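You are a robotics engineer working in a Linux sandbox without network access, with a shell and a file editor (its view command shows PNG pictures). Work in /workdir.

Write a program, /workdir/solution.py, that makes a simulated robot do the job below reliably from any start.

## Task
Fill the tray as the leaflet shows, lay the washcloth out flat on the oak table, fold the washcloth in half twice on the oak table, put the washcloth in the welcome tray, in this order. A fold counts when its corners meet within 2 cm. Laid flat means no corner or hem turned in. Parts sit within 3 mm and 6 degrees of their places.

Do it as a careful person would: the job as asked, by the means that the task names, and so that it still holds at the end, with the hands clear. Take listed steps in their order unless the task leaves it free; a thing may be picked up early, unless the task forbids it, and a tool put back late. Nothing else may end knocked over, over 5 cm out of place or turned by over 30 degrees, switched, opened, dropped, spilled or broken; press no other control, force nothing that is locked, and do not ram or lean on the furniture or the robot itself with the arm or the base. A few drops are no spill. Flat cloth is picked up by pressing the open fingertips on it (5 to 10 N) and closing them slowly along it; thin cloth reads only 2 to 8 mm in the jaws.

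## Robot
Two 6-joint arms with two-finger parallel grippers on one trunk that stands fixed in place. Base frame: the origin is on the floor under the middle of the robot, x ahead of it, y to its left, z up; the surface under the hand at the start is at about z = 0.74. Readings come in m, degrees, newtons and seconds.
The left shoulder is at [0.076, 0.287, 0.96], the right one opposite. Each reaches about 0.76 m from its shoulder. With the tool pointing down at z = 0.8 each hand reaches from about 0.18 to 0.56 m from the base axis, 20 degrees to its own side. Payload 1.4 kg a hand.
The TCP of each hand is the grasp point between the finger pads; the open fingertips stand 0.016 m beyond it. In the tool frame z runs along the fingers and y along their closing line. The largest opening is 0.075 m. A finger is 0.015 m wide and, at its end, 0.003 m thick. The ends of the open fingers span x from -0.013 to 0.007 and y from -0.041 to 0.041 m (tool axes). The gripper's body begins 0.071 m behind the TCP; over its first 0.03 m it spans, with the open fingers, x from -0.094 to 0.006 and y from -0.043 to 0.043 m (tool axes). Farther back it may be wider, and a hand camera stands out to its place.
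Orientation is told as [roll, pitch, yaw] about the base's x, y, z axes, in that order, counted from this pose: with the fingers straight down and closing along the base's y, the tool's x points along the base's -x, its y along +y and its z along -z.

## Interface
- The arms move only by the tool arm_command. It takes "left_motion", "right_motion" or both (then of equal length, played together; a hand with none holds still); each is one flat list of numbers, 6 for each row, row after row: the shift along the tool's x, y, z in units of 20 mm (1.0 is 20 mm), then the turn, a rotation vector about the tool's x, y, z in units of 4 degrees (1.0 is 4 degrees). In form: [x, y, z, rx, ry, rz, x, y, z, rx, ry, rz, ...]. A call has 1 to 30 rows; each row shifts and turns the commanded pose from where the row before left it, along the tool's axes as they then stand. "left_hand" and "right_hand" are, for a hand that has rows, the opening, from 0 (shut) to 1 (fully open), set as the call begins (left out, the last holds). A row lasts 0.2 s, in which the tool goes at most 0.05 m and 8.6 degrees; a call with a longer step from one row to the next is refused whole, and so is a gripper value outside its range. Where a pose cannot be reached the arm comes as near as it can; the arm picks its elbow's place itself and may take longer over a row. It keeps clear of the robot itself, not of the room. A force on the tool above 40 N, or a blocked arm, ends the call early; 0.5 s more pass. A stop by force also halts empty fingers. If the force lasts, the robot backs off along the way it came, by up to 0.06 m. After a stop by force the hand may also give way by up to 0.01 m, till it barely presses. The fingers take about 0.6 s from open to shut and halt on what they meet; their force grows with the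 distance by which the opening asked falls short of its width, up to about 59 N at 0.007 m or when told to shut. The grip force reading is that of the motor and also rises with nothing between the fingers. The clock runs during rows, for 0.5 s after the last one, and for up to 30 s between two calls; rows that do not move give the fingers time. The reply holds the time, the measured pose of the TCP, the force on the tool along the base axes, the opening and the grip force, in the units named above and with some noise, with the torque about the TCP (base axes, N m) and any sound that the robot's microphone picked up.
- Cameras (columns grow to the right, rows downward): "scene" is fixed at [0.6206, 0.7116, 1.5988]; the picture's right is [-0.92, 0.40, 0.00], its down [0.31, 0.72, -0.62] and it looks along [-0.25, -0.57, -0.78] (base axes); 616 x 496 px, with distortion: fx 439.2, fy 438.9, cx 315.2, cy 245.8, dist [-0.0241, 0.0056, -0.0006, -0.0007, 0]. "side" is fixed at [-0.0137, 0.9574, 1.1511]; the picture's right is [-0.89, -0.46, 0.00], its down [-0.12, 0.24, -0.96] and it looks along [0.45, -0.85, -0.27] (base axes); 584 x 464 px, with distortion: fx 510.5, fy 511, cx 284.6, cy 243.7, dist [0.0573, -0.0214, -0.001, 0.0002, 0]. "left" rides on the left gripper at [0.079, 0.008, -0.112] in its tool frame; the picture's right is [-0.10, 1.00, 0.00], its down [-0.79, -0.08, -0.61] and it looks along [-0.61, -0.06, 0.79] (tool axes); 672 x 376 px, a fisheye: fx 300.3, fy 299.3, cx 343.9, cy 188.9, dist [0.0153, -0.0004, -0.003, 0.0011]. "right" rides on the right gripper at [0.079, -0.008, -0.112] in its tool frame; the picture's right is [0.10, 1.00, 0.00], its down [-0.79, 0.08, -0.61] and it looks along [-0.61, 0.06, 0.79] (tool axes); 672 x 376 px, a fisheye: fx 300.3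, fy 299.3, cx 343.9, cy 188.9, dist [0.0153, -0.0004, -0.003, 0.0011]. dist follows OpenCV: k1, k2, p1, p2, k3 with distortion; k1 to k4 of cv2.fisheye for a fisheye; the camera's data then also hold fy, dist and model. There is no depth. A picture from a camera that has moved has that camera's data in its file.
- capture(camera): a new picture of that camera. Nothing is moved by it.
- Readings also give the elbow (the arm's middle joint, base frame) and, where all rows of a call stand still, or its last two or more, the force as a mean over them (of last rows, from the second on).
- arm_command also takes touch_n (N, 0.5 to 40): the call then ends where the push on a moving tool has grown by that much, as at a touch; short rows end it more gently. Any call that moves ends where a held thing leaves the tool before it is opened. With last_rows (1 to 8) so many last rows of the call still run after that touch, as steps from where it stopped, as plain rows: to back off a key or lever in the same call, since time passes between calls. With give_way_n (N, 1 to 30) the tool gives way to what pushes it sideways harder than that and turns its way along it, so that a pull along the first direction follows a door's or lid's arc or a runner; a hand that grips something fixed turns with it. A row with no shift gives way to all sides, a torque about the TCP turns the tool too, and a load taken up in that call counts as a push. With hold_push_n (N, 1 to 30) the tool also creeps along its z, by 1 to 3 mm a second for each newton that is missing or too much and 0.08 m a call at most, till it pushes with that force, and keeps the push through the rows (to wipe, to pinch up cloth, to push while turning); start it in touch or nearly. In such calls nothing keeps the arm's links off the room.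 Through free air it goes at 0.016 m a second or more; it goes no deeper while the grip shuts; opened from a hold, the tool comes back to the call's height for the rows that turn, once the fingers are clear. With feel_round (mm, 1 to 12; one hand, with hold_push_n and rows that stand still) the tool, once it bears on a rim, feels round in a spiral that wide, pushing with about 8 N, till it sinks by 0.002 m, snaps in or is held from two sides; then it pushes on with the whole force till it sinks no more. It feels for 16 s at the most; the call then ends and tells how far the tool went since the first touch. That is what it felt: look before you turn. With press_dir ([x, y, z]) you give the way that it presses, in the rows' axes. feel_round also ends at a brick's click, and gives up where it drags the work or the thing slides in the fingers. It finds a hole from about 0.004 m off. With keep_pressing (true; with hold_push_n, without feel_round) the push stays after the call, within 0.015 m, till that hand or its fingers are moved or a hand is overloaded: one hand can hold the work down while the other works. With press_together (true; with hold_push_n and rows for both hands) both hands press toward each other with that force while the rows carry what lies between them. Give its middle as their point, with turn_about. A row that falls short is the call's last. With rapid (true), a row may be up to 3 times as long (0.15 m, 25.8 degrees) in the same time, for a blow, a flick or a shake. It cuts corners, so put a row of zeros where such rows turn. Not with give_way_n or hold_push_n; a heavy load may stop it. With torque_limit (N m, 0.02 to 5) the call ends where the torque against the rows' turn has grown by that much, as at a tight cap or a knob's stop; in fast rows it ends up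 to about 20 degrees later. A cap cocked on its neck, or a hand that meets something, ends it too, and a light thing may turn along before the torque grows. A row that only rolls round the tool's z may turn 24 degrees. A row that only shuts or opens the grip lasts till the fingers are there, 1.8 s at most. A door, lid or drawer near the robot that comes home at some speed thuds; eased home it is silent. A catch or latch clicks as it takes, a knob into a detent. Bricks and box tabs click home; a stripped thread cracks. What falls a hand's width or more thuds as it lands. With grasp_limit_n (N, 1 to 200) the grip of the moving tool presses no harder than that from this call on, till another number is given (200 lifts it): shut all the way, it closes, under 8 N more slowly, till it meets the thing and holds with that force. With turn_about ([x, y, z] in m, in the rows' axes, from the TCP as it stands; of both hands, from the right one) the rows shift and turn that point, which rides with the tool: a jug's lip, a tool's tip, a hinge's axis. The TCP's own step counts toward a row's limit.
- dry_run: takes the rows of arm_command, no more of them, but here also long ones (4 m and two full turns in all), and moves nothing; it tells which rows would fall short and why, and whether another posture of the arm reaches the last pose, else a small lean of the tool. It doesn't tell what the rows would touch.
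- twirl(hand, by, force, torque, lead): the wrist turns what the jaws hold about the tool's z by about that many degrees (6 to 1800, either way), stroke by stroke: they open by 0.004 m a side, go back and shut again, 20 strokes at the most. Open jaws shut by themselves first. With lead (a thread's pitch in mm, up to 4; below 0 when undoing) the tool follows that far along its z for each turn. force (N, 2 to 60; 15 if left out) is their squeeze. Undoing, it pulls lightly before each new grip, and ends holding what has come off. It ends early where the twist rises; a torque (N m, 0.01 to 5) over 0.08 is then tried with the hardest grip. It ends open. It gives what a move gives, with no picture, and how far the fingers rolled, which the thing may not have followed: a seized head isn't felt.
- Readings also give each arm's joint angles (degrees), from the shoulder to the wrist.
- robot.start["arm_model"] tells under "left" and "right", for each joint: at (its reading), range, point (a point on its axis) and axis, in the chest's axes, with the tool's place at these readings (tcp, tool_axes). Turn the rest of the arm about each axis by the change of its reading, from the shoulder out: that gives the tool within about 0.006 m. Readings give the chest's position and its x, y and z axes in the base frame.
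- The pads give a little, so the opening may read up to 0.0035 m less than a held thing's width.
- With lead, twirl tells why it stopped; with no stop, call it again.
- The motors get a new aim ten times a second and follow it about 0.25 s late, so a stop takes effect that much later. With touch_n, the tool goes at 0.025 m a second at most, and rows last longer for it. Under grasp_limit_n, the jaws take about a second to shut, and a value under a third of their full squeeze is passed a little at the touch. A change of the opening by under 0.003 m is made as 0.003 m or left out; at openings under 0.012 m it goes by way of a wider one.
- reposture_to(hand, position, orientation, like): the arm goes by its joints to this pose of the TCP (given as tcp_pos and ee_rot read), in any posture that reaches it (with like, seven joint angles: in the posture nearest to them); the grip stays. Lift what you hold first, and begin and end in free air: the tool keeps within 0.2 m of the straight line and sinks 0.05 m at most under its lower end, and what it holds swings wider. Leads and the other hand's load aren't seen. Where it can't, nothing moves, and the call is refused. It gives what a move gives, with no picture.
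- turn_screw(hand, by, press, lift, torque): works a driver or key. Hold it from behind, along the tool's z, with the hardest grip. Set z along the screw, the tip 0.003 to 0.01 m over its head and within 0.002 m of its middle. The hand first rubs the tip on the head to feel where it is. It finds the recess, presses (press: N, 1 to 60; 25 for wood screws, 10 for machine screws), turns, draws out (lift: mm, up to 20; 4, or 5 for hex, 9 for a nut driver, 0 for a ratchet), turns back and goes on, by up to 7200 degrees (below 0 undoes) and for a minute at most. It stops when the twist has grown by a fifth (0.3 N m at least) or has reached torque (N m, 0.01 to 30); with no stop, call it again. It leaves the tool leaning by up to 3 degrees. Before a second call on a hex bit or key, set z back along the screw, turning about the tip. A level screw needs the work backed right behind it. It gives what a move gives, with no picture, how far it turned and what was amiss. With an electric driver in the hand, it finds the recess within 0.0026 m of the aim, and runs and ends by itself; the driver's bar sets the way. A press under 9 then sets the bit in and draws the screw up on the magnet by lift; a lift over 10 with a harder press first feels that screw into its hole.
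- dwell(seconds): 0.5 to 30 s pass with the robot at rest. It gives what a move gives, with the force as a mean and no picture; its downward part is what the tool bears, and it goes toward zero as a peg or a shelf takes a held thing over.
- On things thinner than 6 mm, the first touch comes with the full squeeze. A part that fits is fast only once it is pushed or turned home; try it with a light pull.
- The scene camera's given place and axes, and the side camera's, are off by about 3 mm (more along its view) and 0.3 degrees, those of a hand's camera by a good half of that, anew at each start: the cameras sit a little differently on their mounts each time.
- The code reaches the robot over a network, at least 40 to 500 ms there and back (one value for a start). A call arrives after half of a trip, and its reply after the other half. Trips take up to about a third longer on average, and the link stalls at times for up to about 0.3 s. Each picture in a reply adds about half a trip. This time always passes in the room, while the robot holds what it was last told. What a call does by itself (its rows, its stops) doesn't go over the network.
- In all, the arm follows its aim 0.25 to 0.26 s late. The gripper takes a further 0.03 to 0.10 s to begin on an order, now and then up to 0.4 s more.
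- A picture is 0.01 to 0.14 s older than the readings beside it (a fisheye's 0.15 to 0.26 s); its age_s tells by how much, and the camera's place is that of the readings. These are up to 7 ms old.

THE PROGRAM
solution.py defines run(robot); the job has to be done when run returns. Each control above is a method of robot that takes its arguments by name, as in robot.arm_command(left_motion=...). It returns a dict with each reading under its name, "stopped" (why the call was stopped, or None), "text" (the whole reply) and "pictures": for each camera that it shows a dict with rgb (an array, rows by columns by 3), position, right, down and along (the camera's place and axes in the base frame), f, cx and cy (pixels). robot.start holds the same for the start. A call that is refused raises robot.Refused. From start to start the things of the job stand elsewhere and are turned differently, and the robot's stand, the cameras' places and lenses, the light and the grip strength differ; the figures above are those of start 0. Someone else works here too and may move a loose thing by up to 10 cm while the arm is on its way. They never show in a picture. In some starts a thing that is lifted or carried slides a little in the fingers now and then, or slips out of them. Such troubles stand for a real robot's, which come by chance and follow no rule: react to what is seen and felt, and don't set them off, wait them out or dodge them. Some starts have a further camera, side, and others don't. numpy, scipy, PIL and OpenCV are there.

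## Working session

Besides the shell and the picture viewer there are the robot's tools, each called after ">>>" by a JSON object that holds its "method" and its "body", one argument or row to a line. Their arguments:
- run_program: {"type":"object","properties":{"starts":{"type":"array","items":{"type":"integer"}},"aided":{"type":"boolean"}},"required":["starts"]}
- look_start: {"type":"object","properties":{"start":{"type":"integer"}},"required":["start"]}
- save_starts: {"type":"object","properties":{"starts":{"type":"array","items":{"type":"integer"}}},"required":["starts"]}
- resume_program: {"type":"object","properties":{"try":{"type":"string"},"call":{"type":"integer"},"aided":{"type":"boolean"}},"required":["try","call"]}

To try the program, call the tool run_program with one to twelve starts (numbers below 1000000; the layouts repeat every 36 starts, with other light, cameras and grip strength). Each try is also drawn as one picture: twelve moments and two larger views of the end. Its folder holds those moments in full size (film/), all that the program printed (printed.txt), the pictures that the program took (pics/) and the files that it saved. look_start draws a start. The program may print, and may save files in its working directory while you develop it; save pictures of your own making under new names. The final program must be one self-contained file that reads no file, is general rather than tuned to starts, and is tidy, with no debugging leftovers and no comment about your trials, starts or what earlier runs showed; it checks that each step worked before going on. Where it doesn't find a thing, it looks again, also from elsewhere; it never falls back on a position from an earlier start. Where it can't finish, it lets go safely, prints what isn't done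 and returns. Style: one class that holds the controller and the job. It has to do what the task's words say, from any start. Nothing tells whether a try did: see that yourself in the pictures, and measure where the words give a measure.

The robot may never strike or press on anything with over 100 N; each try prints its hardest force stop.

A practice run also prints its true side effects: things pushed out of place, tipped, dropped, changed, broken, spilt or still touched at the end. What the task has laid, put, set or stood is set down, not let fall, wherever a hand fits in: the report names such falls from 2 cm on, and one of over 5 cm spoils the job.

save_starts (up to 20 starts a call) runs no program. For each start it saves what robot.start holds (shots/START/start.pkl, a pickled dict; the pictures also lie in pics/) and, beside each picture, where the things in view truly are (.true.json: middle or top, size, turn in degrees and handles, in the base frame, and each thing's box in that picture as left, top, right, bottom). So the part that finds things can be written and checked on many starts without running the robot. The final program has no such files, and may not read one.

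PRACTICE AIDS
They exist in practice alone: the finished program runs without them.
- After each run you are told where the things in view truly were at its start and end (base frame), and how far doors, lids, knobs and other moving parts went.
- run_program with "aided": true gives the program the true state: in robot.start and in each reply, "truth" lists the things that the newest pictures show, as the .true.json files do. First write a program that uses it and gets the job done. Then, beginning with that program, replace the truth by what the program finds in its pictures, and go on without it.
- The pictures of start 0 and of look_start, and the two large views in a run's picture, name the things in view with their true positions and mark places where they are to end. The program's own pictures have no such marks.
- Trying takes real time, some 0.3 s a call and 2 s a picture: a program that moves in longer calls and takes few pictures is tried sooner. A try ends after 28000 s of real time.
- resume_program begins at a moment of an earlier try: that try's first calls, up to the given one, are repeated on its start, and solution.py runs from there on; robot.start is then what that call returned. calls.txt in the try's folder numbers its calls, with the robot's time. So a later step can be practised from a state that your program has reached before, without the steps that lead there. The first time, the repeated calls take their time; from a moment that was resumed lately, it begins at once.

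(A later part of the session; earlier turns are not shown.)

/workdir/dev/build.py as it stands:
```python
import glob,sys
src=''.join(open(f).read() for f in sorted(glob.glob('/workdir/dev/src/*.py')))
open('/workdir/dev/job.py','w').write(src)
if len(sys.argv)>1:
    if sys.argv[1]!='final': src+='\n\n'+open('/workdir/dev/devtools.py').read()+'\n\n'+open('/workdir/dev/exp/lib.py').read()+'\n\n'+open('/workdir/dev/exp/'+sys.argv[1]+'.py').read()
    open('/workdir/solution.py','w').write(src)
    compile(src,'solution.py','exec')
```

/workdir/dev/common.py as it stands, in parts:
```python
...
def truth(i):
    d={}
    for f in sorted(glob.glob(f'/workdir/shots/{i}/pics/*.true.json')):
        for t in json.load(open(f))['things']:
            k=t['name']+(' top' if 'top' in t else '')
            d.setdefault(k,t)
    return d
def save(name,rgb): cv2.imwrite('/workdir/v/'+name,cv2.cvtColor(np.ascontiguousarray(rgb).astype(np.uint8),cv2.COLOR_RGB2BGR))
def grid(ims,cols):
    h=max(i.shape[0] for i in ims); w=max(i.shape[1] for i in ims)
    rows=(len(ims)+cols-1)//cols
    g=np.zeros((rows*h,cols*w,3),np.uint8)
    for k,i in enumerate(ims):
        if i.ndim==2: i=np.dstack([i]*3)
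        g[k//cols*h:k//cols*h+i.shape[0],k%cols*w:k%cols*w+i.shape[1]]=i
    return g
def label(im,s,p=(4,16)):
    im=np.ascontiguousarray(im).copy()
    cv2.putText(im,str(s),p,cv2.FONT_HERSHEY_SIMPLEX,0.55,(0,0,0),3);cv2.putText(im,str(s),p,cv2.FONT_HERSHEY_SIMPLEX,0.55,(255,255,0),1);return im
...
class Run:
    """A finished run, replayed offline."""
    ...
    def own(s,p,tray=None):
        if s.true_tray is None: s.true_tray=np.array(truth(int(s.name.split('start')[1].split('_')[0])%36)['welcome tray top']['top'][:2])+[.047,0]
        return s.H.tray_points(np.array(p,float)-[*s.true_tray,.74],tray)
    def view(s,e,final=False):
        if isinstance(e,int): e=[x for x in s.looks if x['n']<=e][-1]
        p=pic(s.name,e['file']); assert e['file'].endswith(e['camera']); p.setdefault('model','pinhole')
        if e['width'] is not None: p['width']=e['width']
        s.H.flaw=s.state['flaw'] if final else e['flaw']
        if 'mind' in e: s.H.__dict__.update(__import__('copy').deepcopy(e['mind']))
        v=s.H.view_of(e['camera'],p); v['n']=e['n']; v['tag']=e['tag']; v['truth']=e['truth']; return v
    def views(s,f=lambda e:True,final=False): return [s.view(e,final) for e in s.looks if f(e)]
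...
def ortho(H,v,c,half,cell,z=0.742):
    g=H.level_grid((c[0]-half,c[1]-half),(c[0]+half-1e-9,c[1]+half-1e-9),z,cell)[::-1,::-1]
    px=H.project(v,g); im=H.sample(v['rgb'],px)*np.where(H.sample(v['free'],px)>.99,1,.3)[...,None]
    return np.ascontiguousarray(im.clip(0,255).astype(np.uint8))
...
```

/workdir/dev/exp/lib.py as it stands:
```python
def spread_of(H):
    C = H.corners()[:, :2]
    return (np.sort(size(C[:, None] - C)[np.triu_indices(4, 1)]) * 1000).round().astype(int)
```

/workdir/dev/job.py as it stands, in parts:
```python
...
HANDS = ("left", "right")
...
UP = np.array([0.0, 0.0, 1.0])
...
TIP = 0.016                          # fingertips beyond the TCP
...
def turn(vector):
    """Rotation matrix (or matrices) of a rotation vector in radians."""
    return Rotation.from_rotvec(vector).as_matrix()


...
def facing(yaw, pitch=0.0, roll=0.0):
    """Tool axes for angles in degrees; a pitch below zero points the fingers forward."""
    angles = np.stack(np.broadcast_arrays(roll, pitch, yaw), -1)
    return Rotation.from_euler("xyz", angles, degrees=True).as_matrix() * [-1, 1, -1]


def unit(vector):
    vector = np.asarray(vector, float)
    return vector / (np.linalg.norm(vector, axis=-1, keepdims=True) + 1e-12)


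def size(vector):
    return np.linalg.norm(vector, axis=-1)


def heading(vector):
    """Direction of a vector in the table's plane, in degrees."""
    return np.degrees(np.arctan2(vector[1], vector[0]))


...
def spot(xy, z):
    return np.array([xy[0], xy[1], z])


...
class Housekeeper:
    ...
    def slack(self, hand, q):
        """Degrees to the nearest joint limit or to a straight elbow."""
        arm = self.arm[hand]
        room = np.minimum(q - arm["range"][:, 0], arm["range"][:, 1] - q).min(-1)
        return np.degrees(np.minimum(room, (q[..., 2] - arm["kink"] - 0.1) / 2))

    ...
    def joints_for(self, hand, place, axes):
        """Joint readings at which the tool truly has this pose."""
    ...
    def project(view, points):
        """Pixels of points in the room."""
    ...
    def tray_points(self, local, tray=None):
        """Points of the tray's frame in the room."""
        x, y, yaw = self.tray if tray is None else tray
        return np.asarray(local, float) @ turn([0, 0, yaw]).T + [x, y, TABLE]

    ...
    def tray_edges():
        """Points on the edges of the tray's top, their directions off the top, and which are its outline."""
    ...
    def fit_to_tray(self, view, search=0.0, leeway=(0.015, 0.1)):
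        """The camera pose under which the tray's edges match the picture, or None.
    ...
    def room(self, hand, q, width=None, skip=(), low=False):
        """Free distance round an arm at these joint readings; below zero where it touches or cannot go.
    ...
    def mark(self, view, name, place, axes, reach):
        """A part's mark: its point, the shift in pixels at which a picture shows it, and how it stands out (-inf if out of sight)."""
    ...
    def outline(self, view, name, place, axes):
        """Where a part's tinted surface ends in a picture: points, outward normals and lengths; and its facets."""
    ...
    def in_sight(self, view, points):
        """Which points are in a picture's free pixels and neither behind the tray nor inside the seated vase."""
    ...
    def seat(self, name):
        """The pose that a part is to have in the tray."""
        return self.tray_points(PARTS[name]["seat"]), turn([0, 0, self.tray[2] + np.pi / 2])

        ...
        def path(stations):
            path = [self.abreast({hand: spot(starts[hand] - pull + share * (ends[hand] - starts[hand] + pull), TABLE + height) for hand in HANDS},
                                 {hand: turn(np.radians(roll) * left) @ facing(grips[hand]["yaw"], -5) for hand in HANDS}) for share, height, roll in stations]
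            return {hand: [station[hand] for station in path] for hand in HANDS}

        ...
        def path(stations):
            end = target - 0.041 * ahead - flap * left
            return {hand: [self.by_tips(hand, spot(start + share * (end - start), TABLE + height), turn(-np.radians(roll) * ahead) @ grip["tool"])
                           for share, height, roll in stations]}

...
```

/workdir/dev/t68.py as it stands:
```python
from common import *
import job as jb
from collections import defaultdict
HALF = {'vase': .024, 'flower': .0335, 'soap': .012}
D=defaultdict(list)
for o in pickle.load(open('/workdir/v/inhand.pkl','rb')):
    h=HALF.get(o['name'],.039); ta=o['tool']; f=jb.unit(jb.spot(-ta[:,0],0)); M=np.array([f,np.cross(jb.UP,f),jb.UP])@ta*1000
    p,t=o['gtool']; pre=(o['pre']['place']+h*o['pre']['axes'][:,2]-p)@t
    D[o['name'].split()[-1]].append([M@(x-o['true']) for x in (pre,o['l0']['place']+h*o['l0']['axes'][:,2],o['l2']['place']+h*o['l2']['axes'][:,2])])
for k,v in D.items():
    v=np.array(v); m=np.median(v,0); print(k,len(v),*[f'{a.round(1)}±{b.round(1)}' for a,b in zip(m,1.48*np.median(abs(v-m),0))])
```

>>> {"method": "run_program", "body": {
  "starts": [20,3,27,35],
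  "aided": true
}}

```text
start 20: the program ran to its end; ended at 220 s after 94 calls; force stops 0; side effects: welcome vase is still touched; picture: runs/043_start20/film.png
truly, at the start (base frame, m): monoi flask middle [0.649, -0.085, 0.779], turned -15.0 degrees; lotion flask middle [0.516, -0.359, 0.779], turned 84.0 degrees; bath salts flask middle [0.437, -0.316, 0.779], turned -97.0 degrees; guest soap middle [0.645, -0.246, 0.752], turned -82.0 degrees; bud vase middle [0.541, 0.041, 0.764], turned -83.0 degrees; tiare flower middle [0.525, 0.219, 0.751], turned 71.0 degrees; washcloth middle [0.393, 0.118, 0.757], its own corners [[0.361, 0.209, 0.743], [0.427, 0.134, 0.743], [0.521, 0.044, 0.743], [0.263, 0.079, 0.743]], 38% lying open; oak table top [0.575, 0.375, 0.74], turned -90.0 degrees; welcome tray top [0.383, -0.175, 0.746], turned -90.0 degrees; welcome tray middle [0.43, -0.175, 0.751], turned -90.0 degrees; flower block middle [0.625, 0.055, 0.754], turned -90.0 degrees
truly, at the end (base frame, m): monoi flask middle [0.649, -0.085, 0.779], turned -15.0 degrees; lotion flask middle [0.516, -0.359, 0.779], turned 84.0 degrees; bath salts flask middle [0.437, -0.316, 0.779], turned -97.0 degrees; guest soap middle [0.645, -0.246, 0.752], turned -82.0 degrees; bud vase middle [0.515, -0.264, 0.786], turned -119.0 degrees; tiare flower middle [0.525, 0.219, 0.751], turned 71.0 degrees; washcloth middle [0.393, 0.118, 0.757], its own corners [[0.361, 0.209, 0.743], [0.427, 0.134, 0.743], [0.521, 0.044, 0.743], [0.263, 0.079, 0.743]], 38% lying open; oak table top [0.575, 0.375, 0.74], turned -90.0 degrees; welcome tray top [0.366, -0.176, 0.746], turned -98.0 degrees; welcome tray middle [0.413, -0.182, 0.751], turned -98.0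 degrees; leaflet middle [0.794, -0.128, 0.873], turned -89.0 degrees; flower block middle [0.625, 0.055, 0.754], turned -90.0 degrees; orange t-shirt middle [0.462, 0.599, 0.766], its own corners (two of the hem, then the upper outer ends) [[0.48, 0.591, 0.741], [0.446, 0.649, 0.741], [0.424, 0.686, 0.745], [0.529, 0.526, 0.741]], the middle of its top edge [0.462, 0.714, 0.741], 24% lying open
pitch -30
['the right tool went since the first touch: [-0.001, 0.0007, -0.0111]', 'stopped in row 2 (right hand): it sank and bears again, or is held from two sides; the commanded pose is now the measured one']
0 [ 0 -2 19  0] [-1  0  3  1] tray [ 1. -1.] dt 5 moved [  0.   2. -15.] stopped in row 2 (right hand): it sank and bears again, or is held from two sides; the commanded pose is now the measured one
   aim-read [ 1.  0. 10.] was [ 3.  1. -1.] [ 0.1 -0.5  0.1]
1 [ 0  1 22  0] [ 0 -1  3  3] tray [2. 0.] dt 20 moved [  2.  -4. -20.] None
   aim-read [ 5.  5. 27.] was [-1.  0.  0.] [ 0.4 -1.4  0.5]
2 [ 5  5 18  4] [14  5 16  4] tray [0. 0.] dt 19 moved [ 7. -3. -3.] None
   aim-read [15.  4. 30.] was [12. 13. 26.] [ 0.7 -4.1  0.1]
3 [12  8 18  8] [12  8 16  0] tray [0. 0.] dt 18 moved [-2. -3. -2.] None
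   aim-read [24.  1. 29.] was [28.  9. 36.] [ 0.6 -6.3  0.1]
Traceback (most recent call last):
  File "solution.py", line 2549, in run
  File "solution.py", line 2585, in experiment
  File "solution.py", line 2485, in check_load
  File "solution.py", line 1455, in check_load
RuntimeError: the vase has slipped
cpu 26 MB 256 t 219.6 calls 94

start 3: the program ran to its end; ended at 236 s after 97 calls; force stops 0; side effects: welcome vase is still touched; picture: runs/043_start3/film.png
truly, at the start (base frame, m): monoi flask middle [0.4, -0.434, 0.779], turned -123.0 degrees; lotion flask middle [0.262, -0.445, 0.779], turned -99.0 degrees; bath salts flask middle [0.325, -0.434, 0.779], turned -59.0 degrees; guest soap middle [0.528, -0.428, 0.752], turned -97.0 degrees; bud vase middle [0.577, -0.147, 0.764], turned 54.0 degrees; tiare flower middle [0.489, 0.011, 0.751], turned -36.0 degrees; washcloth middle [0.308, 0.011, 0.76], its own corners [[0.263, 0.103, 0.743], [0.347, 0.028, 0.743], [0.437, -0.069, 0.764], [0.189, -0.02, 0.743]], 35% lying open; oak table top [0.525, 0.275, 0.74], turned -90.0 degrees; welcome tray top [0.333, -0.275, 0.746], turned -90.0 degrees; flower block middle [0.53, -0.051, 0.754], turned -88.0 degrees; welcome tray middle [0.38, -0.275, 0.751], turned -90.0 degrees
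truly, at the end (base frame, m): monoi flask middle [0.4, -0.434, 0.779], turned -123.0 degrees; lotion flask middle [0.262, -0.445, 0.779], turned -99.0 degrees; bath salts flask middle [0.325, -0.434, 0.779], turned -59.0 degrees; guest soap middle [0.528, -0.428, 0.752], turned -97.0 degrees; bud vase middle [0.493, -0.348, 0.79], turned 41.0 degrees; tiare flower middle [0.489, 0.011, 0.751], turned -36.0 degrees; washcloth middle [0.308, 0.011, 0.76], its own corners [[0.263, 0.103, 0.743], [0.347, 0.028, 0.743], [0.437, -0.069, 0.764], [0.189, -0.02, 0.743]], 35% lying open; oak table top [0.525, 0.275, 0.74], turned -90.0 degrees; welcome tray top [0.322, -0.271, 0.746], turned -92.0 degrees; welcome tray middle [0.369, -0.273, 0.751], turned -92.0 degrees; leaflet middle [0.742, -0.247, 0.873], turned -91.0 degrees; flower block middle [0.53, -0.051, 0.754], turned -88.0 degrees; orange t-shirt middle [0.412, 0.499, 0.766], its own corners (two of the hem, then the upper outer ends) [[0.43, 0.491, 0.741], [0.396, 0.55, 0.741], [0.374, 0.586, 0.745], [0.479, 0.426, 0.741]], the middle of its top edge [0.412, 0.614, 0.741], 24% lying open
pitch -25
['the right tool went since the first touch: [0.0012, -0.0001, 0.0003]']
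0 [-1 -2 19  0] [ 1 -1  1  3] tray [0. 0.] dt 20 moved [  2.  -2. -19.] None
   aim-read [ 1.  1. 23.] was [-0.  1. -2.] [ 0.  0. -0.]
1 [ 0  2 19  1] [1 1 1 3] tray [ 1. -1.] dt 20 moved [  2.   2. -18.] None
   aim-read [ 1. -0. 26.] was [ 1.  9. 16.] [-0.  -0.6 -0. ]
2 [ 4  2 19  3] [0 0 2 5] tray [1. 1.] dt 6 moved [ -2.  -1. -17.] stopped in row 2 (right hand): it sank and bears again, or is held from two sides; the commanded pose is now the measured one
   aim-read [ 3. -1.  8.] was [ 3. -4. 17.] [-0.1 -0.7 -0.1]
3 [-1 -5 20  2] [ 0 -4 15  3] tray [0. 0.] dt 18 moved [ 0.  2. -5.] None
   aim-read [21. -5. 27.] was [-1. -1. -1.] [-1.4 -5.6 -0.1]
4 [ 4  2 19 12] [ 3  0  3 12] tray [0. 0.] dt 5 moved [ -1.  -2. -15.] stopped in row 2 (right hand): it sank and bears again, or is held from two sides; the commanded pose is now the measured one
   aim-read [ 4. -0. 13.] was [20. -6. 22.] [-0.1 -1.6  0. ]
cpu 25 MB 256 t 235.6 calls 97

start 27: the program ran to its end; ended at 172 s after 74 calls; force stops 0; side effects: welcome vase is still touched; picture: runs/043_start27/film.png
truly, at the start (base frame, m): monoi flask middle [0.564, -0.318, 0.779], turned 62.0 degrees; lotion flask middle [0.286, -0.324, 0.779], turned 4.0 degrees; bath salts flask middle [0.392, -0.368, 0.779], turned -96.0 degrees; guest soap middle [0.467, -0.356, 0.752], turned -170.0 degrees; bud vase middle [0.562, 0.083, 0.764], turned -44.0 degrees; tiare flower middle [0.365, -0.03, 0.751], turned -130.0 degrees; washcloth middle [0.421, 0.16, 0.76], its own corners [[0.437, 0.254, 0.743], [0.453, 0.15, 0.743], [0.467, 0.105, 0.774], [0.312, 0.205, 0.743]], 30% lying open; oak table top [0.575, 0.375, 0.74], turned -90.0 degrees; welcome tray top [0.383, -0.175, 0.746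], turned -90.0 degrees; welcome tray middle [0.43, -0.175, 0.751], turned -90.0 degrees; flower block middle [0.625, 0.055, 0.754], turned -90.0 degrees
truly, at the end (base frame, m): monoi flask middle [0.564, -0.318, 0.779], turned 62.0 degrees; lotion flask middle [0.286, -0.324, 0.779], turned 4.0 degrees; bath salts flask middle [0.392, -0.368, 0.779], turned -96.0 degrees; guest soap middle [0.467, -0.356, 0.752], turned -170.0 degrees; bud vase middle [0.524, -0.242, 0.786], turned -64.0 degrees; tiare flower middle [0.365, -0.03, 0.751], turned -130.0 degrees; washcloth middle [0.421, 0.16, 0.76], its own corners [[0.437, 0.254, 0.743], [0.453, 0.15, 0.743], [0.467, 0.105, 0.774], [0.312, 0.205, 0.743]], 30% lying open; oak table top [0.575, 0.375, 0.74], turned -90.0 degrees; welcome tray top [0.365, -0.165, 0.746], turned -95.0 degrees; welcome tray middle [0.412, -0.168, 0.751], turned -95.0 degrees; leaflet middle [0.79, -0.074, 0.873], turned -94.0 degrees; flower block middle [0.625, 0.055, 0.754], turned -90.0 degrees; orange t-shirt middle [0.462, 0.599, 0.766], its own corners (two of the hem, then the upper outer ends) [[0.48, 0.591, 0.741], [0.446, 0.649, 0.741], [0.424, 0.686, 0.745], [0.529, 0.526, 0.741]], the middle of its top edge [0.462, 0.714, 0.741], 24% lying open
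pitch -45
['the right tool went since the first touch: [0.0024, -0.0002, 0.001]']
0 [-4 -2 22  1] [1 0 0 2] tray [ 0. -5.] dt 19 moved [  7.   3. -23.] None
   aim-read [ 8. -0. 28.] was [ 2.  1. -1.] [ 0.2 -3.8 -0.2]
1 [ 3  3 17 10] [18  7 16  1] tray [0. 0.] dt 19 moved [13.  4. -1.] None
   aim-read [12. -0. 28.] was [35. -4. 64.] [-0.1 -4.  -0.3]
Traceback (most recent call last):
  File "solution.py", line 2549, in run
  File "solution.py", line 2587, in experiment
TypeError: unsupported operand type(s) for +: 'NoneType' and 'float'
cpu 23 MB 259 t 171.3 calls 74

start 35: the program ran to its end; ended at 152 s after 63 calls; force stops 0; side effects: welcome vase is still touched; picture: runs/043_start35/film.png
truly, at the start (base frame, m): monoi flask middle [0.67, -0.33, 0.779], turned -80.0 degrees; lotion flask middle [0.334, -0.397, 0.779], turned -18.0 degrees; bath salts flask middle [0.446, -0.37, 0.779], turned -168.0 degrees; guest soap middle [0.646, -0.249, 0.752], turned -56.0 degrees; bud vase middle [0.516, -0.068, 0.764], turned 166.0 degrees; tiare flower middle [0.751, 0.08, 0.751], turned -168.0 degrees; washcloth middle [0.414, 0.126, 0.757], its own corners [[0.379, 0.222, 0.743], [0.446, 0.143, 0.743], [0.53, 0.006, 0.743], [0.287, 0.107, 0.743]], 38% lying open; oak table top [0.575, 0.325, 0.74], turned -90.0 degrees; welcome tray top [0.383, -0.225, 0.746], turned -90.0 degrees; welcome tray middle [0.43, -0.225, 0.751], turned -90.0 degrees
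truly, at the end (base frame, m): monoi flask middle [0.67, -0.33, 0.779], turned -80.0 degrees; lotion flask middle [0.334, -0.397, 0.779], turned -18.0 degrees; bath salts flask middle [0.446, -0.37, 0.779], turned -168.0 degrees; guest soap middle [0.646, -0.249, 0.752], turned -56.0 degrees; bud vase middle [0.552, -0.294, 0.773], turned 144.0 degrees; tiare flower middle [0.751, 0.08, 0.751], turned -168.0 degrees; washcloth middle [0.414, 0.126, 0.757], its own corners [[0.379, 0.222, 0.743], [0.446, 0.143, 0.743], [0.53, 0.006, 0.743], [0.287, 0.107, 0.743]], 38% lying open; oak table top [0.575, 0.325, 0.74], turned -90.0 degrees; welcome tray top [0.383, -0.226, 0.746], turned -90.0 degrees; welcome tray middle [0.43, -0.226, 0.751], turned -90.0 degrees; leaflet middle [0.804, -0.175, 0.873], turned -90.0 degrees; orange t-shirt middle [0.462, 0.549, 0.766], its own corners (two of the hem, then the upper outer ends) [[0.48, 0.541, 0.741], [0.446, 0.599, 0.741], [0.424, 0.636, 0.745], [0.529, 0.476, 0.741]], the middle of its top edge [0.462, 0.664, 0.741], 24% lying open; flower block middle [0.699, 0.09, 0.754], turned -94.0 degrees
pitch -25
['the right tool went since the first touch: [0.0015, 0.0012, 0.0002]']
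0 [-2 -2 22  1] [ 0 -1  0  2] tray [ 1. -1.] dt 20 moved [  3.   3. -24.] None
   aim-read [ 1. -1. 27.] was [ 2.  2. -1.] [-0.3 -0.6 -0.1]
Traceback (most recent call last):
  File "solution.py", line 2549, in run
  File "solution.py", line 2585, in experiment
  File "solution.py", line 2485, in check_load
  File "solution.py", line 1455, in check_load
RuntimeError: the vase has slipped
cpu 23 MB 258 t 151.6 calls 63
```

```bash
cd /workdir/dev; python3 t68.py; cat > t69.py <<'EOF'
import sys
from common import *
import job as jb
for d in sorted(sum([glob.glob(f'/workdir/runs/{a}_*') for a in sys.argv[1].split(',')],[])):
    if not os.path.exists(d+'/log.pkl'): continue
    log=pickle.load(open(d+'/log.pkl','rb'))['log']
    rows=[]; T={}
    for e in log:
        T.update(e.get('truth') or {})
        if e.get('tag')=='seat flower' and 'tiare flower' in (e.get('truth') or {}) and 'bud vase' in T:
            f,v=T['tiare flower'],T['bud vase']
            o=(np.array(f['centre'])-v['centre'])*1000-[0,0,21.5]
            w=e['reply'].get('right_gripper_width',0)
            if o[2]<25 and abs(o[0])<9: rows.append(f"{e['n']}:({o[0]:.1f},{o[1]:.1f},{o[2]:.1f}|{f['tilt']:.1f}|{w*1000:.0f})")
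    print(os.path.basename(d),*rows[:6])
print(T['tiare flower'])
EOF
python3 t69.py 021,042
```

```text
flask 56 [-0.1  0.3  1.2]±[1.  1.  1.1] [0.5 0.4 1. ]±[1.1 0.6 0.8] [0.5 0.3 0.6]±[1.  0.4 0.7]
vase 32 [ 0.1  0.3 -0.4]±[1.9 1.1 1.2] [ 0.1  0.6 -0. ]±[1.4 0.6 0.9] [ 1.   0.6 -0.3]±[1.  0.3 0.7]
flower 11 [-1.   0.8  1. ]±[2.2 1.  1.5] [-0.4  0.5  0.1]±[0.9 0.7 1.4] [-0.1  0.5  0.1]±[2.  0.7 0.5]
soap 17 [-1.3 -0.1  0.6]±[1.1 1.1 0.5] [-1.3 -0.1  0.8]±[0.8 0.7 0.9] [-1.5  0.2  1. ]±[0.6 0.4 0.5]
021_start1 185:(1.0,-1.0,0.5|1.0|40) 186:(1.0,-1.0,0.5|1.0|40) 187:(1.0,-2.0,-0.5|0.0|57) 188:(1.0,-2.0,-0.5|0.0|57) 189:(1.0,-2.0,-0.5|0.0|0) 190:(1.0,-2.0,-0.5|0.0|57)
021_start10
021_start12 280:(1.0,0.0,-0.5|1.0|40) 281:(1.0,0.0,-0.5|1.0|40) 282:(-2.0,2.0,-0.5|7.0|57) 283:(-2.0,2.0,-0.5|7.0|57) 284:(-2.0,2.0,-0.5|7.0|0) 285:(-2.0,2.0,-0.5|7.0|57)
021_start14 269:(-1.0,-1.0,0.5|0.0|40) 270:(0.0,-1.0,0.5|1.0|40) 271:(-2.0,0.0,0.5|3.0|57) 272:(-2.0,0.0,0.5|3.0|57) 273:(-2.0,0.0,0.5|3.0|0) 274:(-2.0,0.0,0.5|3.0|57)
021_start17 190:(1.0,-1.0,24.5|0.0|40) 191:(1.0,-1.0,24.5|0.0|0) 192:(1.0,-1.0,0.5|1.0|40) 193:(1.0,-1.0,0.5|1.0|40) 194:(1.0,-1.0,-0.5|0.0|57) 195:(1.0,-1.0,-0.5|0.0|57)
021_start19 222:(0.0,0.0,0.5|1.0|40) 223:(0.0,1.0,0.5|1.0|40) 224:(-1.0,-1.0,0.5|4.0|56) 225:(-1.0,-1.0,0.5|4.0|56) 226:(-1.0,-1.0,0.5|4.0|0) 227:(-1.0,-1.0,0.5|4.0|56)
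021_start2
021_start28
021_start30
021_start32 211:(0.0,0.0,-0.5|1.0|40) 212:(1.0,1.0,0.5|1.0|40) 213:(1.0,0.0,0.5|0.0|57) 214:(1.0,0.0,-0.5|0.0|57) 215:(1.0,0.0,-0.5|0.0|0) 216:(1.0,0.0,-0.5|0.0|57)
021_start34 204:(1.0,1.0,0.5|1.0|40) 205:(1.0,1.0,-0.5|1.0|40) 206:(2.0,2.0,0.5|3.0|57) 207:(2.0,2.0,0.5|3.0|57) 208:(2.0,2.0,0.5|3.0|0) 209:(2.0,2.0,0.5|3.0|57)
021_start6
042_start10 276:(-2.0,0.0,0.5|1.0|40) 277:(-2.0,0.0,0.5|1.0|40) 278:(0.0,2.0,0.5|5.0|57) 279:(0.0,2.0,0.5|5.0|57) 280:(0.0,2.0,0.5|5.0|0) 281:(0.0,2.0,0.5|5.0|57)
042_start20 239:(-1.0,0.0,0.5|1.0|40) 240:(-1.0,0.0,-0.5|1.0|40) 241:(1.0,-2.0,0.5|4.0|57) 242:(2.0,-2.0,0.5|5.0|57) 243:(2.0,-2.0,0.5|5.0|0) 244:(2.0,-2.0,0.5|5.0|57)
042_start21 238:(-1.0,0.0,0.5|2.0|40) 239:(-1.0,0.0,0.5|2.0|40) 240:(0.0,-2.0,0.5|4.0|57) 241:(0.0,-2.0,0.5|4.0|57) 242:(0.0,-2.0,0.5|4.0|0) 243:(0.0,-2.0,0.5|4.0|57)
042_start27 237:(0.0,-1.0,24.5|1.0|39) 238:(0.0,-1.0,24.5|1.0|0) 239:(1.0,-1.0,0.5|1.0|39) 240:(2.0,0.0,-0.5|1.0|39) 241:(2.0,-1.0,-0.5|0.0|57) 242:(2.0,-1.0,-0.5|0.0|57)
042_start28
042_start3 300:(0.0,-2.0,0.5|1.0|39) 301:(0.0,-2.0,-0.5|1.0|39) 302:(0.0,-2.0,-0.5|0.0|57) 303:(0.0,-2.0,-0.5|0.0|57) 304:(0.0,-2.0,-0.5|0.0|0) 305:(0.0,-2.0,-0.5|0.0|57)
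042_start30 231:(-1.0,0.0,-0.5|1.0|40) 232:(0.0,0.0,-0.5|1.0|40) 233:(1.0,2.0,0.5|5.0|57) 234:(1.0,2.0,0.5|5.0|57) 235:(1.0,2.0,0.5|5.0|0) 236:(1.0,2.0,0.5|5.0|57)
042_start32 402:(2.0,0.0,0.5|1.0|39) 403:(2.0,0.0,-0.5|1.0|39) 404:(2.0,0.0,-0.5|0.0|57) 405:(2.0,0.0,-0.5|0.0|57) 406:(2.0,0.0,-0.5|0.0|0) 407:(2.0,0.0,-0.5|0.0|57)
042_start35
042_start4 204:(0.0,2.0,0.5|1.0|39) 205:(0.0,2.0,0.5|1.0|39) 206:(1.0,1.0,0.5|1.0|58) 207:(0.0,1.0,-0.5|0.0|58) 208:(0.0,1.0,-0.5|0.0|0) 209:(0.0,1.0,-0.5|0.0|58)
042_start5
042_start6 263:(0.0,0.0,-0.5|0.0|39) 264:(0.0,1.0,0.5|0.0|39) 265:(-1.0,-2.0,0.5|5.0|57) 266:(-1.0,-2.0,0.5|5.0|57) 267:(-1.0,-2.0,0.5|5.0|0) 268:(-1.0,-2.0,0.5|5.0|57)
{'name': 'tiare flower', 'centre': [0.551, -0.298, 0.792], 'size': [0.042, 0.042, 0.067], 'yaw': 124.0, 'tilt': 5, 'foot_top_z': [0.756, 0.827]}
```

```bash
cd /workdir/dev; for d in /workdir/runs/042_*; do echo $d | cut -c15-; grep -E "inspect (flower|soap)|search flower" $d/notes.txt | cut -c1-90 | head -7; done
```

```text
042_start10
[37 t=84] search flower
[285 t=432] inspect flower 0.5953 [-0.5842  0.1893  0.0032] 3.801
[523 t=850] inspect flower 0.6611 [-0.4854  0.5564 -0.0354] 4.213
042_start20
[248 t=406] inspect flower 0.6226 [-0.6899  0.4015 -0.1949] 4.172
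[437 t=771] inspect flower 0.5401 [-0.7386  0.533   0.5134] 4.121
042_start21
[60 t=124] search flower
[248 t=354] inspect flower 0.8826 [-0.3082  0.6454  0.5132] 4.84
042_start27
[248 t=359] inspect flower 0.2846 [ 0.6069 -0.71    0.4024] 1.745
[248 t=359] search flower
[252 t=366] inspect flower 0.03117 [0.0767 0.2569 0.6835] 2.019
[302 t=530] inspect flower 0.5495 [ 0.6932 -0.7783 -0.5495] 2.003
[794 t=1329] inspect flower 0.278 [ 0.4077 -1.2202 -0.1481] 1.158
[794 t=1329] search flower
[835 t=1453] inspect flower 0.204 [ 0.0364 -0.4957 -0.2033] 1.34
042_start28
[37 t=76] search flower
[49 t=122] search flower
042_start3
[309 t=516] inspect flower 0.7164 [-0.0462 -0.8215 -0.4317] 1.203
[511 t=905] inspect flower 0.6324 [-0.0151 -1.4053  0.5115] 5.117
[545 t=963] inspect flower 0.6774 [-0.5697 -0.6467 -0.0268] 0.8858
042_start30
[73 t=159] search flower
[240 t=399] inspect flower 0.66 [-1.4066 -0.8228  0.7215] 4.079
[808 t=1547] inspect flower 0.8066 [0.2994 1.6765 0.0537] 6.591
[844 t=1602] inspect flower 0.5909 [ 0.308   0.4246 -0.0332] 0.995
[848 t=1608] inspect soap 0.7164 [ 8.4728 -2.3908  2.4239] 1.052
042_start32
[411 t=710] inspect flower 0.6015 [ 0.0032  0.2931 -0.0242] 1.661
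[704 t=1363] inspect flower 0.6471 [ 0.7099 -1.0646  0.16  ] 0.1611
042_start35
042_start4
[213 t=340] inspect flower 0.5341 [-0.133  -1.982  -8.9208] 5.522
[246 t=389] inspect flower 0.5362 [-0.1611 -1.1322 -0.6411] 2.13
[418 t=712] inspect flower 0.5131 [ 0.0204 -0.7259  0.3692] 3.844
042_start5
[55 t=110] search flower
[582 t=749] inspect flower 0 [-0.0736 -0.1554 -0.0025] 0.09077
[582 t=749] search flower
[586 t=757] inspect flower 0.01778 [ 0.3209 -2.6507 -0.4688] 1.41
[665 t=1002] search flower
[734 t=1198] search flower
[738 t=1203] inspect flower 0.06583 [-0.8786  0.3839 -0.406 ] 2.11
042_start6
[53 t=129] search flower
[77 t=169] search flower
[104 t=211] search flower
[272 t=439] inspect flower 0.4971 [-0.6419 -0.662  -0.1491] 2.981
[490 t=865] inspect flower 0.6413 [0.23   0.6054 0.0404] 4.775
```

```bash
cd /workdir/dev; cat > t70.py <<'EOF'
import sys
from common import *
for d in sorted(sum([glob.glob(f'/workdir/runs/{a}_*') for a in sys.argv[1].split(',')],[])):
    if not os.path.exists(d+'/log.pkl'): continue
    log=pickle.load(open(d+'/log.pkl','rb'))['log']
    rows=[]; T={}; last=None
    for e in log:
        T.update(e.get('truth') or {})
        if 'tiare flower' in (e.get('truth') or {}) and 'bud vase' in T:
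            f,v=T['tiare flower'],T['bud vase']
            o=(np.array(f['centre'])-v['centre'])*1000-[0,0,21.5]
            if abs(o[2])<3 and abs(o[0])<9 and (last is None or abs(f['tilt']-last)>1):
                rows.append(f"{e['n']} {e.get('tag','')[:6]}:({o[0]:.0f},{o[1]:.0f}|{f['tilt']:.0f})"); last=f['tilt']
    print(os.path.basename(d),*rows[:9])
EOF
python3 t70.py 042
cat > t71.py <<'EOF'
import sys
from common import *
import job as jb
ims=[]
for run,ns in (('042_start27',(246,248,250,252)),('042_start27',(792,794,833,835)),('042_start5',(580,582,584,586))):
    R=Run(run); H=R.H
    for n in ns:
        v=R.view(n); v=H.fit_to_tray(v,1) or v
        p,a=H.seat('flower'); c=H.project(v,p+0.045*jb.UP).astype(int)
        im=cv2.resize(v['rgb'],None,fx=3,fy=3,interpolation=cv2.INTER_CUBIC)
        pts,nm,ln=H.outline(v,'flower',p,a)[:3]
        im=mark(H,v,pts[ln>0.1],im=im,k=3,r=1,col=(255,0,0)); im=mark(H,v,[p+0.0645*jb.UP],im=im,k=3,r=4,col=(0,0,255))
        im=np.pad(im,((200,200),(200,200),(0,0)))[c[1]*3+50:c[1]*3+350,c[0]*3+50:c[0]*3+350]
        ims.append(label(im,f"{v['n']} {H.mark(v,'flower',p,a,8)[2]:.2f}"))
save('a.png',grid(ims,4))
EOF
python3 build.py; python3 t71.py
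```

```text
042_start10 276 seat f:(-2,0|1) 278 seat f:(0,2|5)
042_start20 239 seat f:(-1,0|1) 241 seat f:(1,-2|4) 418 stow:(2,-2|6)
042_start21 238 seat f:(-1,0|2) 240 seat f:(0,-2|4)
042_start27 239 seat f:(1,-1|1) 849 search:(-2,1|7) 908 search:(1,-1|0)
042_start28
042_start3 300 seat f:(0,-2|1) 314 take s:(1,1|7) 536 seat f:(0,-1|0)
042_start30 231 seat f:(-1,0|1) 233 seat f:(1,2|5) 365 flatte:(1,1|7) 815 take f:(-1,1|4) 835 seat f:(2,2|1)
042_start32 402 seat f:(2,0|1)
042_start35
042_start4 204 seat f:(0,2|1) 235 seat f:(1,1|4)
042_start5
042_start6 263 seat f:(0,0|0) 265 seat f:(-1,-2|5)
```

View /workdir/v/a.png

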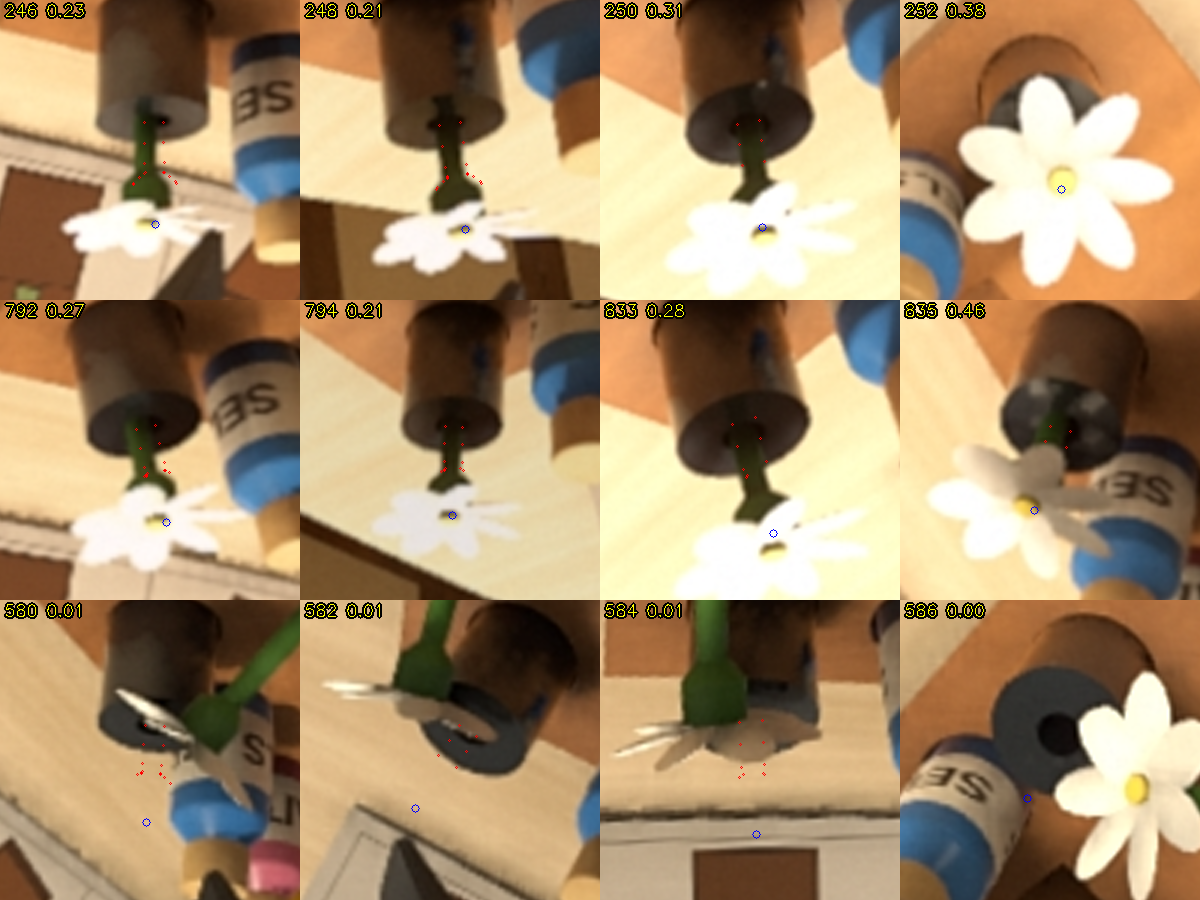

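```bash
cd /workdir/runs; grep -n -E "soap" 042_start27/notes.txt | cut -c1-120 | head -12; grep -B7 -m3 "insert soap" 042_start27/notes.txt | cut -c1-120; grep -B1 "insert soap" 042_start27/notes.txt | grep -v '^--'| tail -6| cut -c1-120; echo; sed -n '/^\[84[5-9]/,$p' 042_start30/notes.txt | cut -c1-140 | head -30
```

```text
123:[302 t=530] plan soap True right 0.9024 pitch -25.01 yaw -0.1027
124:[304 t=534]   track soap True [-0.7 -1.9  0. ] err [ 1.2 -1.1  1.1]
125:[306 t=535]   track soap True [ 0.5 -0.7  0. ] err [ 1.7 -1.8  1.1]
132:[322 t=555] insert soap 0 at [-1.3175 -0.2375 -4.1818] 0.2619 0.9904
140:[331 t=564] insert soap 1 at [-2.0052  1.3092 -3.4265] 0.1861 0.9837
149:[341 t=575] insert soap 2 at [-1.9912  0.5452 -3.4382] 0.3237 0.9165
160:[355 t=592] insert soap 3 at [6.292  1.6031 0.6433] 1.606 0.9282
167:[363 t=600] insert soap 4 at [-1.7875  0.0083 -3.6008] 0.2993 0.9768
175:[374 t=612] insert soap 5 at [-1.3529  0.9625 -4.0199] 1.002 1
178:[376 t=614] TROUBLE the soap does not go into its place
180:[386 t=629]   track soap True [-0.8  1.9  0. ] err [-1.8  1.3  1.1]
181:[386 t=629] search soap
[306 t=535]   track soap True [ 0.5 -0.7  0. ] err [ 1.7 -1.8  1.1]
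[315 t=547]   load 1 [-0.4  0.2  0.1] [ 0.  -0.1 -0. ] w 51.2
[317 t=549]   load 1 [ 0.3  0.1 -0.4] [-0.   0.  -0.1] w 51.2
[318 t=551]    miss [ 1.0633  3.719  -0.7593]
[319 t=552]    miss [-1.445  -0.329  -2.2284]
[320 t=554]    miss [0.4376 0.387  0.9844]
[321 t=555]    true [-1.  0. 12.  0.] -> [-1.  0.  5.  0.]
[322 t=555] insert soap 0 at [-1.3175 -0.2375 -4.1818] 0.2619 0.9904
[323 t=557]    true [-1.  0.  5.  0.] -> [-2.  0.  9.  0.]
[324 t=557]   load 1 [ 0.2  0.2 -0.5] [-0.1  0.2  0. ] w 51.2
[326 t=558]   load 1 [ 0.4 -0.1 -0.2] [ 0.  -0.1 -0.1] w 51.2
[327 t=560]    miss [-0.0109  3.4348 -3.031 ]
[328 t=562]    miss [ 1.1274 -0.3327  1.0143]
[329 t=563]    miss [ 0.2501 -0.7356  0.1161]
[330 t=564]    true [ 1. -1. 13.  0.] -> [0. 0. 5. 0.]
[331 t=564] insert soap 1 at [-2.0052  1.3092 -3.4265] 0.1861 0.9837
--
[333 t=566]   load 1 [-0.1  0.1 -0.2] [-0.   0.1  0. ] w 51.2
[335 t=568]   load 1 [ 0.1 -0.1  0.2] [ 0.  -0.2 -0.1] w 51.2
[336 t=569]    miss [ 0.5034  2.906  -2.2322]
[337 t=571]    miss [ 0.9522 -0.1531  0.8092]
[338 t=572]    miss [ 0.3402 -0.7638 -0.2022]
[339 t=573]    miss [-0.4871  0.2475 -0.8213]
[340 t=575]    true [ 1. -2. 13.  0.] -> [1. 0. 5. 1.]
[341 t=575] insert soap 2 at [-1.9912  0.5452 -3.4382] 0.3237 0.9165
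[592 t=917]    true [-20.   2.  32.   2.] -> [-21.   2.  16.   2.]
[593 t=917] insert soap 0 at [-1.1906  0.0965 -3.1058] 0.8734 0.6351
[600 t=926]    true [-20.   2.  23.   2.] -> [-18.   2.  11.   2.]
[601 t=926] insert soap 1 at [ 1.0935  0.203  -7.9542] 1.171 0.6201
[1025 t=1982]    true [ 2. -1. 13.  1.] -> [1. 1. 0. 1.]
[1026 t=1982] insert soap 0 at [-1.3463  0.0816 -8.1127] 0.6775 0.1646

[848 t=1608] inspect soap 0.7164 [ 8.4728 -2.3908  2.4239] 1.052
[848 t=1608] no plan soap
```

```bash
cd /workdir/dev; cat > t72.py <<'EOF'
import sys
from common import *
import job as jb
ims=[]
for run,ns in (('042_start27',(590,593,601)),('042_start30',(846,848,802))):
    R=Run(run); H=R.H
    for n in ns:
        v=R.view(n); f=H.fit_to_tray(v,1); w=f or v
        im=mark(H,w,H.tray_points(H.tray_edges()[0]),r=1,col=(0,255,255))
        ims.append(label(im,f"{v['n']} {v['camera']} {f and (f['matched'],f['seen'])}"))
save('a.png',grid(ims,2))
EOF
python3 t72.py; sed -n '/^\[57[0-9]/,/^\[61/p' ../runs/042_start27/notes.txt | cut -c1-120 | grep -v miss | head -20
```

```text
[574 t=897]   track soap True [2.4 3.9 0. ] err [12.5  2.6  0. ]
[574 t=897] plan soap True right 0.742 pitch -30 yaw 0.3881
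[576 t=898]   track soap True [-1.1 -1.   0. ] err [11.4  1.6  0. ]
[578 t=900]   track soap True [5.5 0.5 0. ] err [16.9  2.1  0. ]
[585 t=908]   load 1 [11.8 -0.8 18.1] [ 0.6  0.9 -1.1] w 51.2
[587 t=910]   load 1 [ 0.4 -0.3  0. ] [0.  0.1 0. ] w 51.2
[592 t=917]    true [-20.   2.  32.   2.] -> [-21.   2.  16.   2.]
[593 t=917] insert soap 0 at [-1.1906  0.0965 -3.1058] 0.8734 0.6351
[594 t=919]    true [-21.   2.  16.   2.] -> [-25.   2.  26.   1.]
[595 t=919]   load 1 [-4.9  0.6 -7.2] [-0.2 -0.5  0.1] w 51.2
[597 t=921]   load 1 [-0.  -0.1 -0.1] [-0.1 -0.1  0. ] w 51.2
[600 t=926]    true [-20.   2.  23.   2.] -> [-18.   2.  11.   2.]
[601 t=926] insert soap 1 at [ 1.0935  0.203  -7.9542] 1.171 0.6201
[602 t=927]    true [-18.   2.  11.   2.] -> [-18.   3.  11.   2.]
[603 t=928]    true [-18.   3.  11.   2.] -> [-14.   4.  10.   1.]
[603 t=928] left 0.001308
[612 t=940]   track block True [0.4 0.4 0. ] err [ 1.   2.8 -1.4]
```

View /workdir/v/a.png

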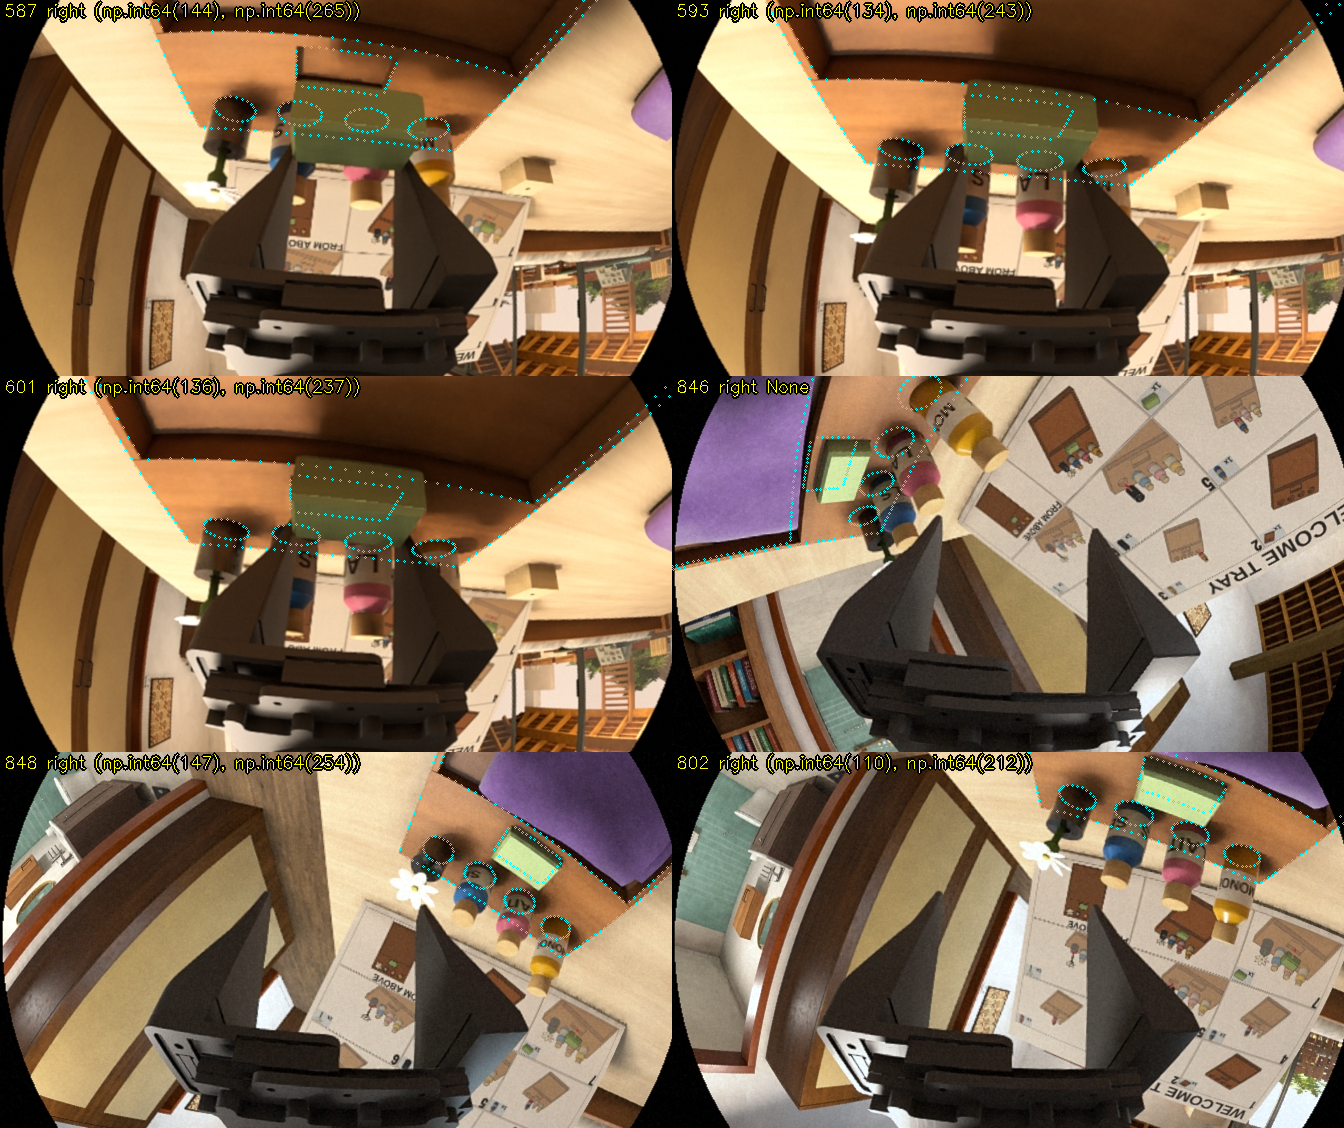

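```bash
cd /workdir/dev; cut -c1-130 ../runs/042_start28/notes.txt | grep -v -E "miss|load|true|insert|track" | head -20; echo; cut -c1-130 ../runs/042_start35/notes.txt | grep -v -E "miss \[|load|true|insert|track" | head -12; cat > t73.py <<'EOF'
from common import *
import job as jb
from job import *
ims=[]
for run in ('042_start28','042_start35'):
    R=Run(run); H=R.H
    T=truth(int(run.split('start')[1])); f=R.own(T['tiare flower']['centre'])
    V=R.views(lambda e:e['camera'] in HANDS and e['n']<70,True)
    V=[v for v in V if H.in_sight(v,f[None])[0]]
    V.sort(key=lambda v:size(v['place']-f)/unit(v['place']-f)[2]**2)
    ims+=[label(ortho(H,v,f[:2]-[0.04,0],0.125,0.0005,0.75),v['n']) for v in V[:1]]
    H.things={}
    for hand in HANDS:
        base=H.arm[hand]['base']; out=unit(spot(f-base,0)); rng=np.random.default_rng(0)
        tools=facing(heading(out)+rng.uniform(-15,15,6000),rng.uniform(-85,-20,6000))@turn(rng.uniform(-2.2,2.2,6000)[:,None]*UP)
        for r in np.arange(0.80,0.6,-0.005):
            p=spot(base+r*out,0.746)-TIP*tools[...,2]
            q=H.joints_for(hand,p,tools); ok=H.slack(hand,q)>1.6
            if ok.any():
                H.backdrop=2; room=H.room(hand,q[ok],0.0,['arm'],low=True)
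                if (room>0).any():
                    k=room.argmax(); print(run,hand,'flower at',size((f-base)[:2]).round(3),'max',round(r,3),'pitch',np.degrees(np.arccos(-tools[ok][k][2,2])).round(),np.degrees(q[ok][k]).round()); break
print(np.degrees(H.arm['left']['range']))
save('a.png',grid(ims,2))
EOF
python3 t73.py
```

```text
[37 t=76] search flower
[42 t=102] plan flower False right 10.78 pitch -36.51 yaw 43.41
[49 t=122] uncover flower 0.1755
[49 t=122] search flower
[54 t=134] plan yellow flask True right 0.01681 pitch -25.1 yaw 17.26
[75 t=164] left 0.00043
[80 t=168] plan pink flask True right 0.5003 pitch -24.97 yaw 1.343
[100 t=188] left 0.001693
[105 t=193] plan blue flask True right 0.5614 pitch -25 yaw 4.165
[124 t=212] left 0.0009833
[129 t=217] plan vase True right 0.8571 pitch -35.11 yaw -4.355
[172 t=261] left 0.00387
[177 t=265] no plan flower

[38 t=86] missing []
[38 t=86] plan soap False right 2.598 pitch -30 yaw 3.087
[58 t=130] plan yellow flask True right 0.1815 pitch -34.74 yaw 12.16
[78 t=162] left 0.0006948
[83 t=168] plan pink flask True right 0.5946 pitch -25.02 yaw 4.44
[106 t=204] left -0.0003169
[111 t=210] plan blue flask True right 0.5749 pitch -24.6 yaw -5.168
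[130 t=235] left 1.445e-05
[135 t=241] plan vase True right 0.6057 pitch -19.86 yaw -2.666
[207 t=334] TROUBLE the vase does not go into its place
[217 t=350] search vase
[223 t=362] plan vase True right 0.6287 pitch -19.88 yaw -3.367
042_start28 left flower at 0.705 max 0.765 pitch 67.0 [ 25.  97.  25. -10.  98.  87.]
042_start28 right flower at 0.703 max 0.76 pitch 69.0 [ 25.  99.  23.  -8.  78. -85.]
042_start35 left flower at 0.777 max 0.75 pitch 65.0 [ 20.  97.  24.  -2.  81. -87.]
042_start35 right flower at 0.806 max 0.77 pitch 67.0 [ 26.  97.  24.  -9.  78. -87.]
[[-148.  173.]
 [ -88.  118.]
 [   2.  175.]
 [ -88.   88.]
 [   2.  178.]
 [-118.  118.]]
```

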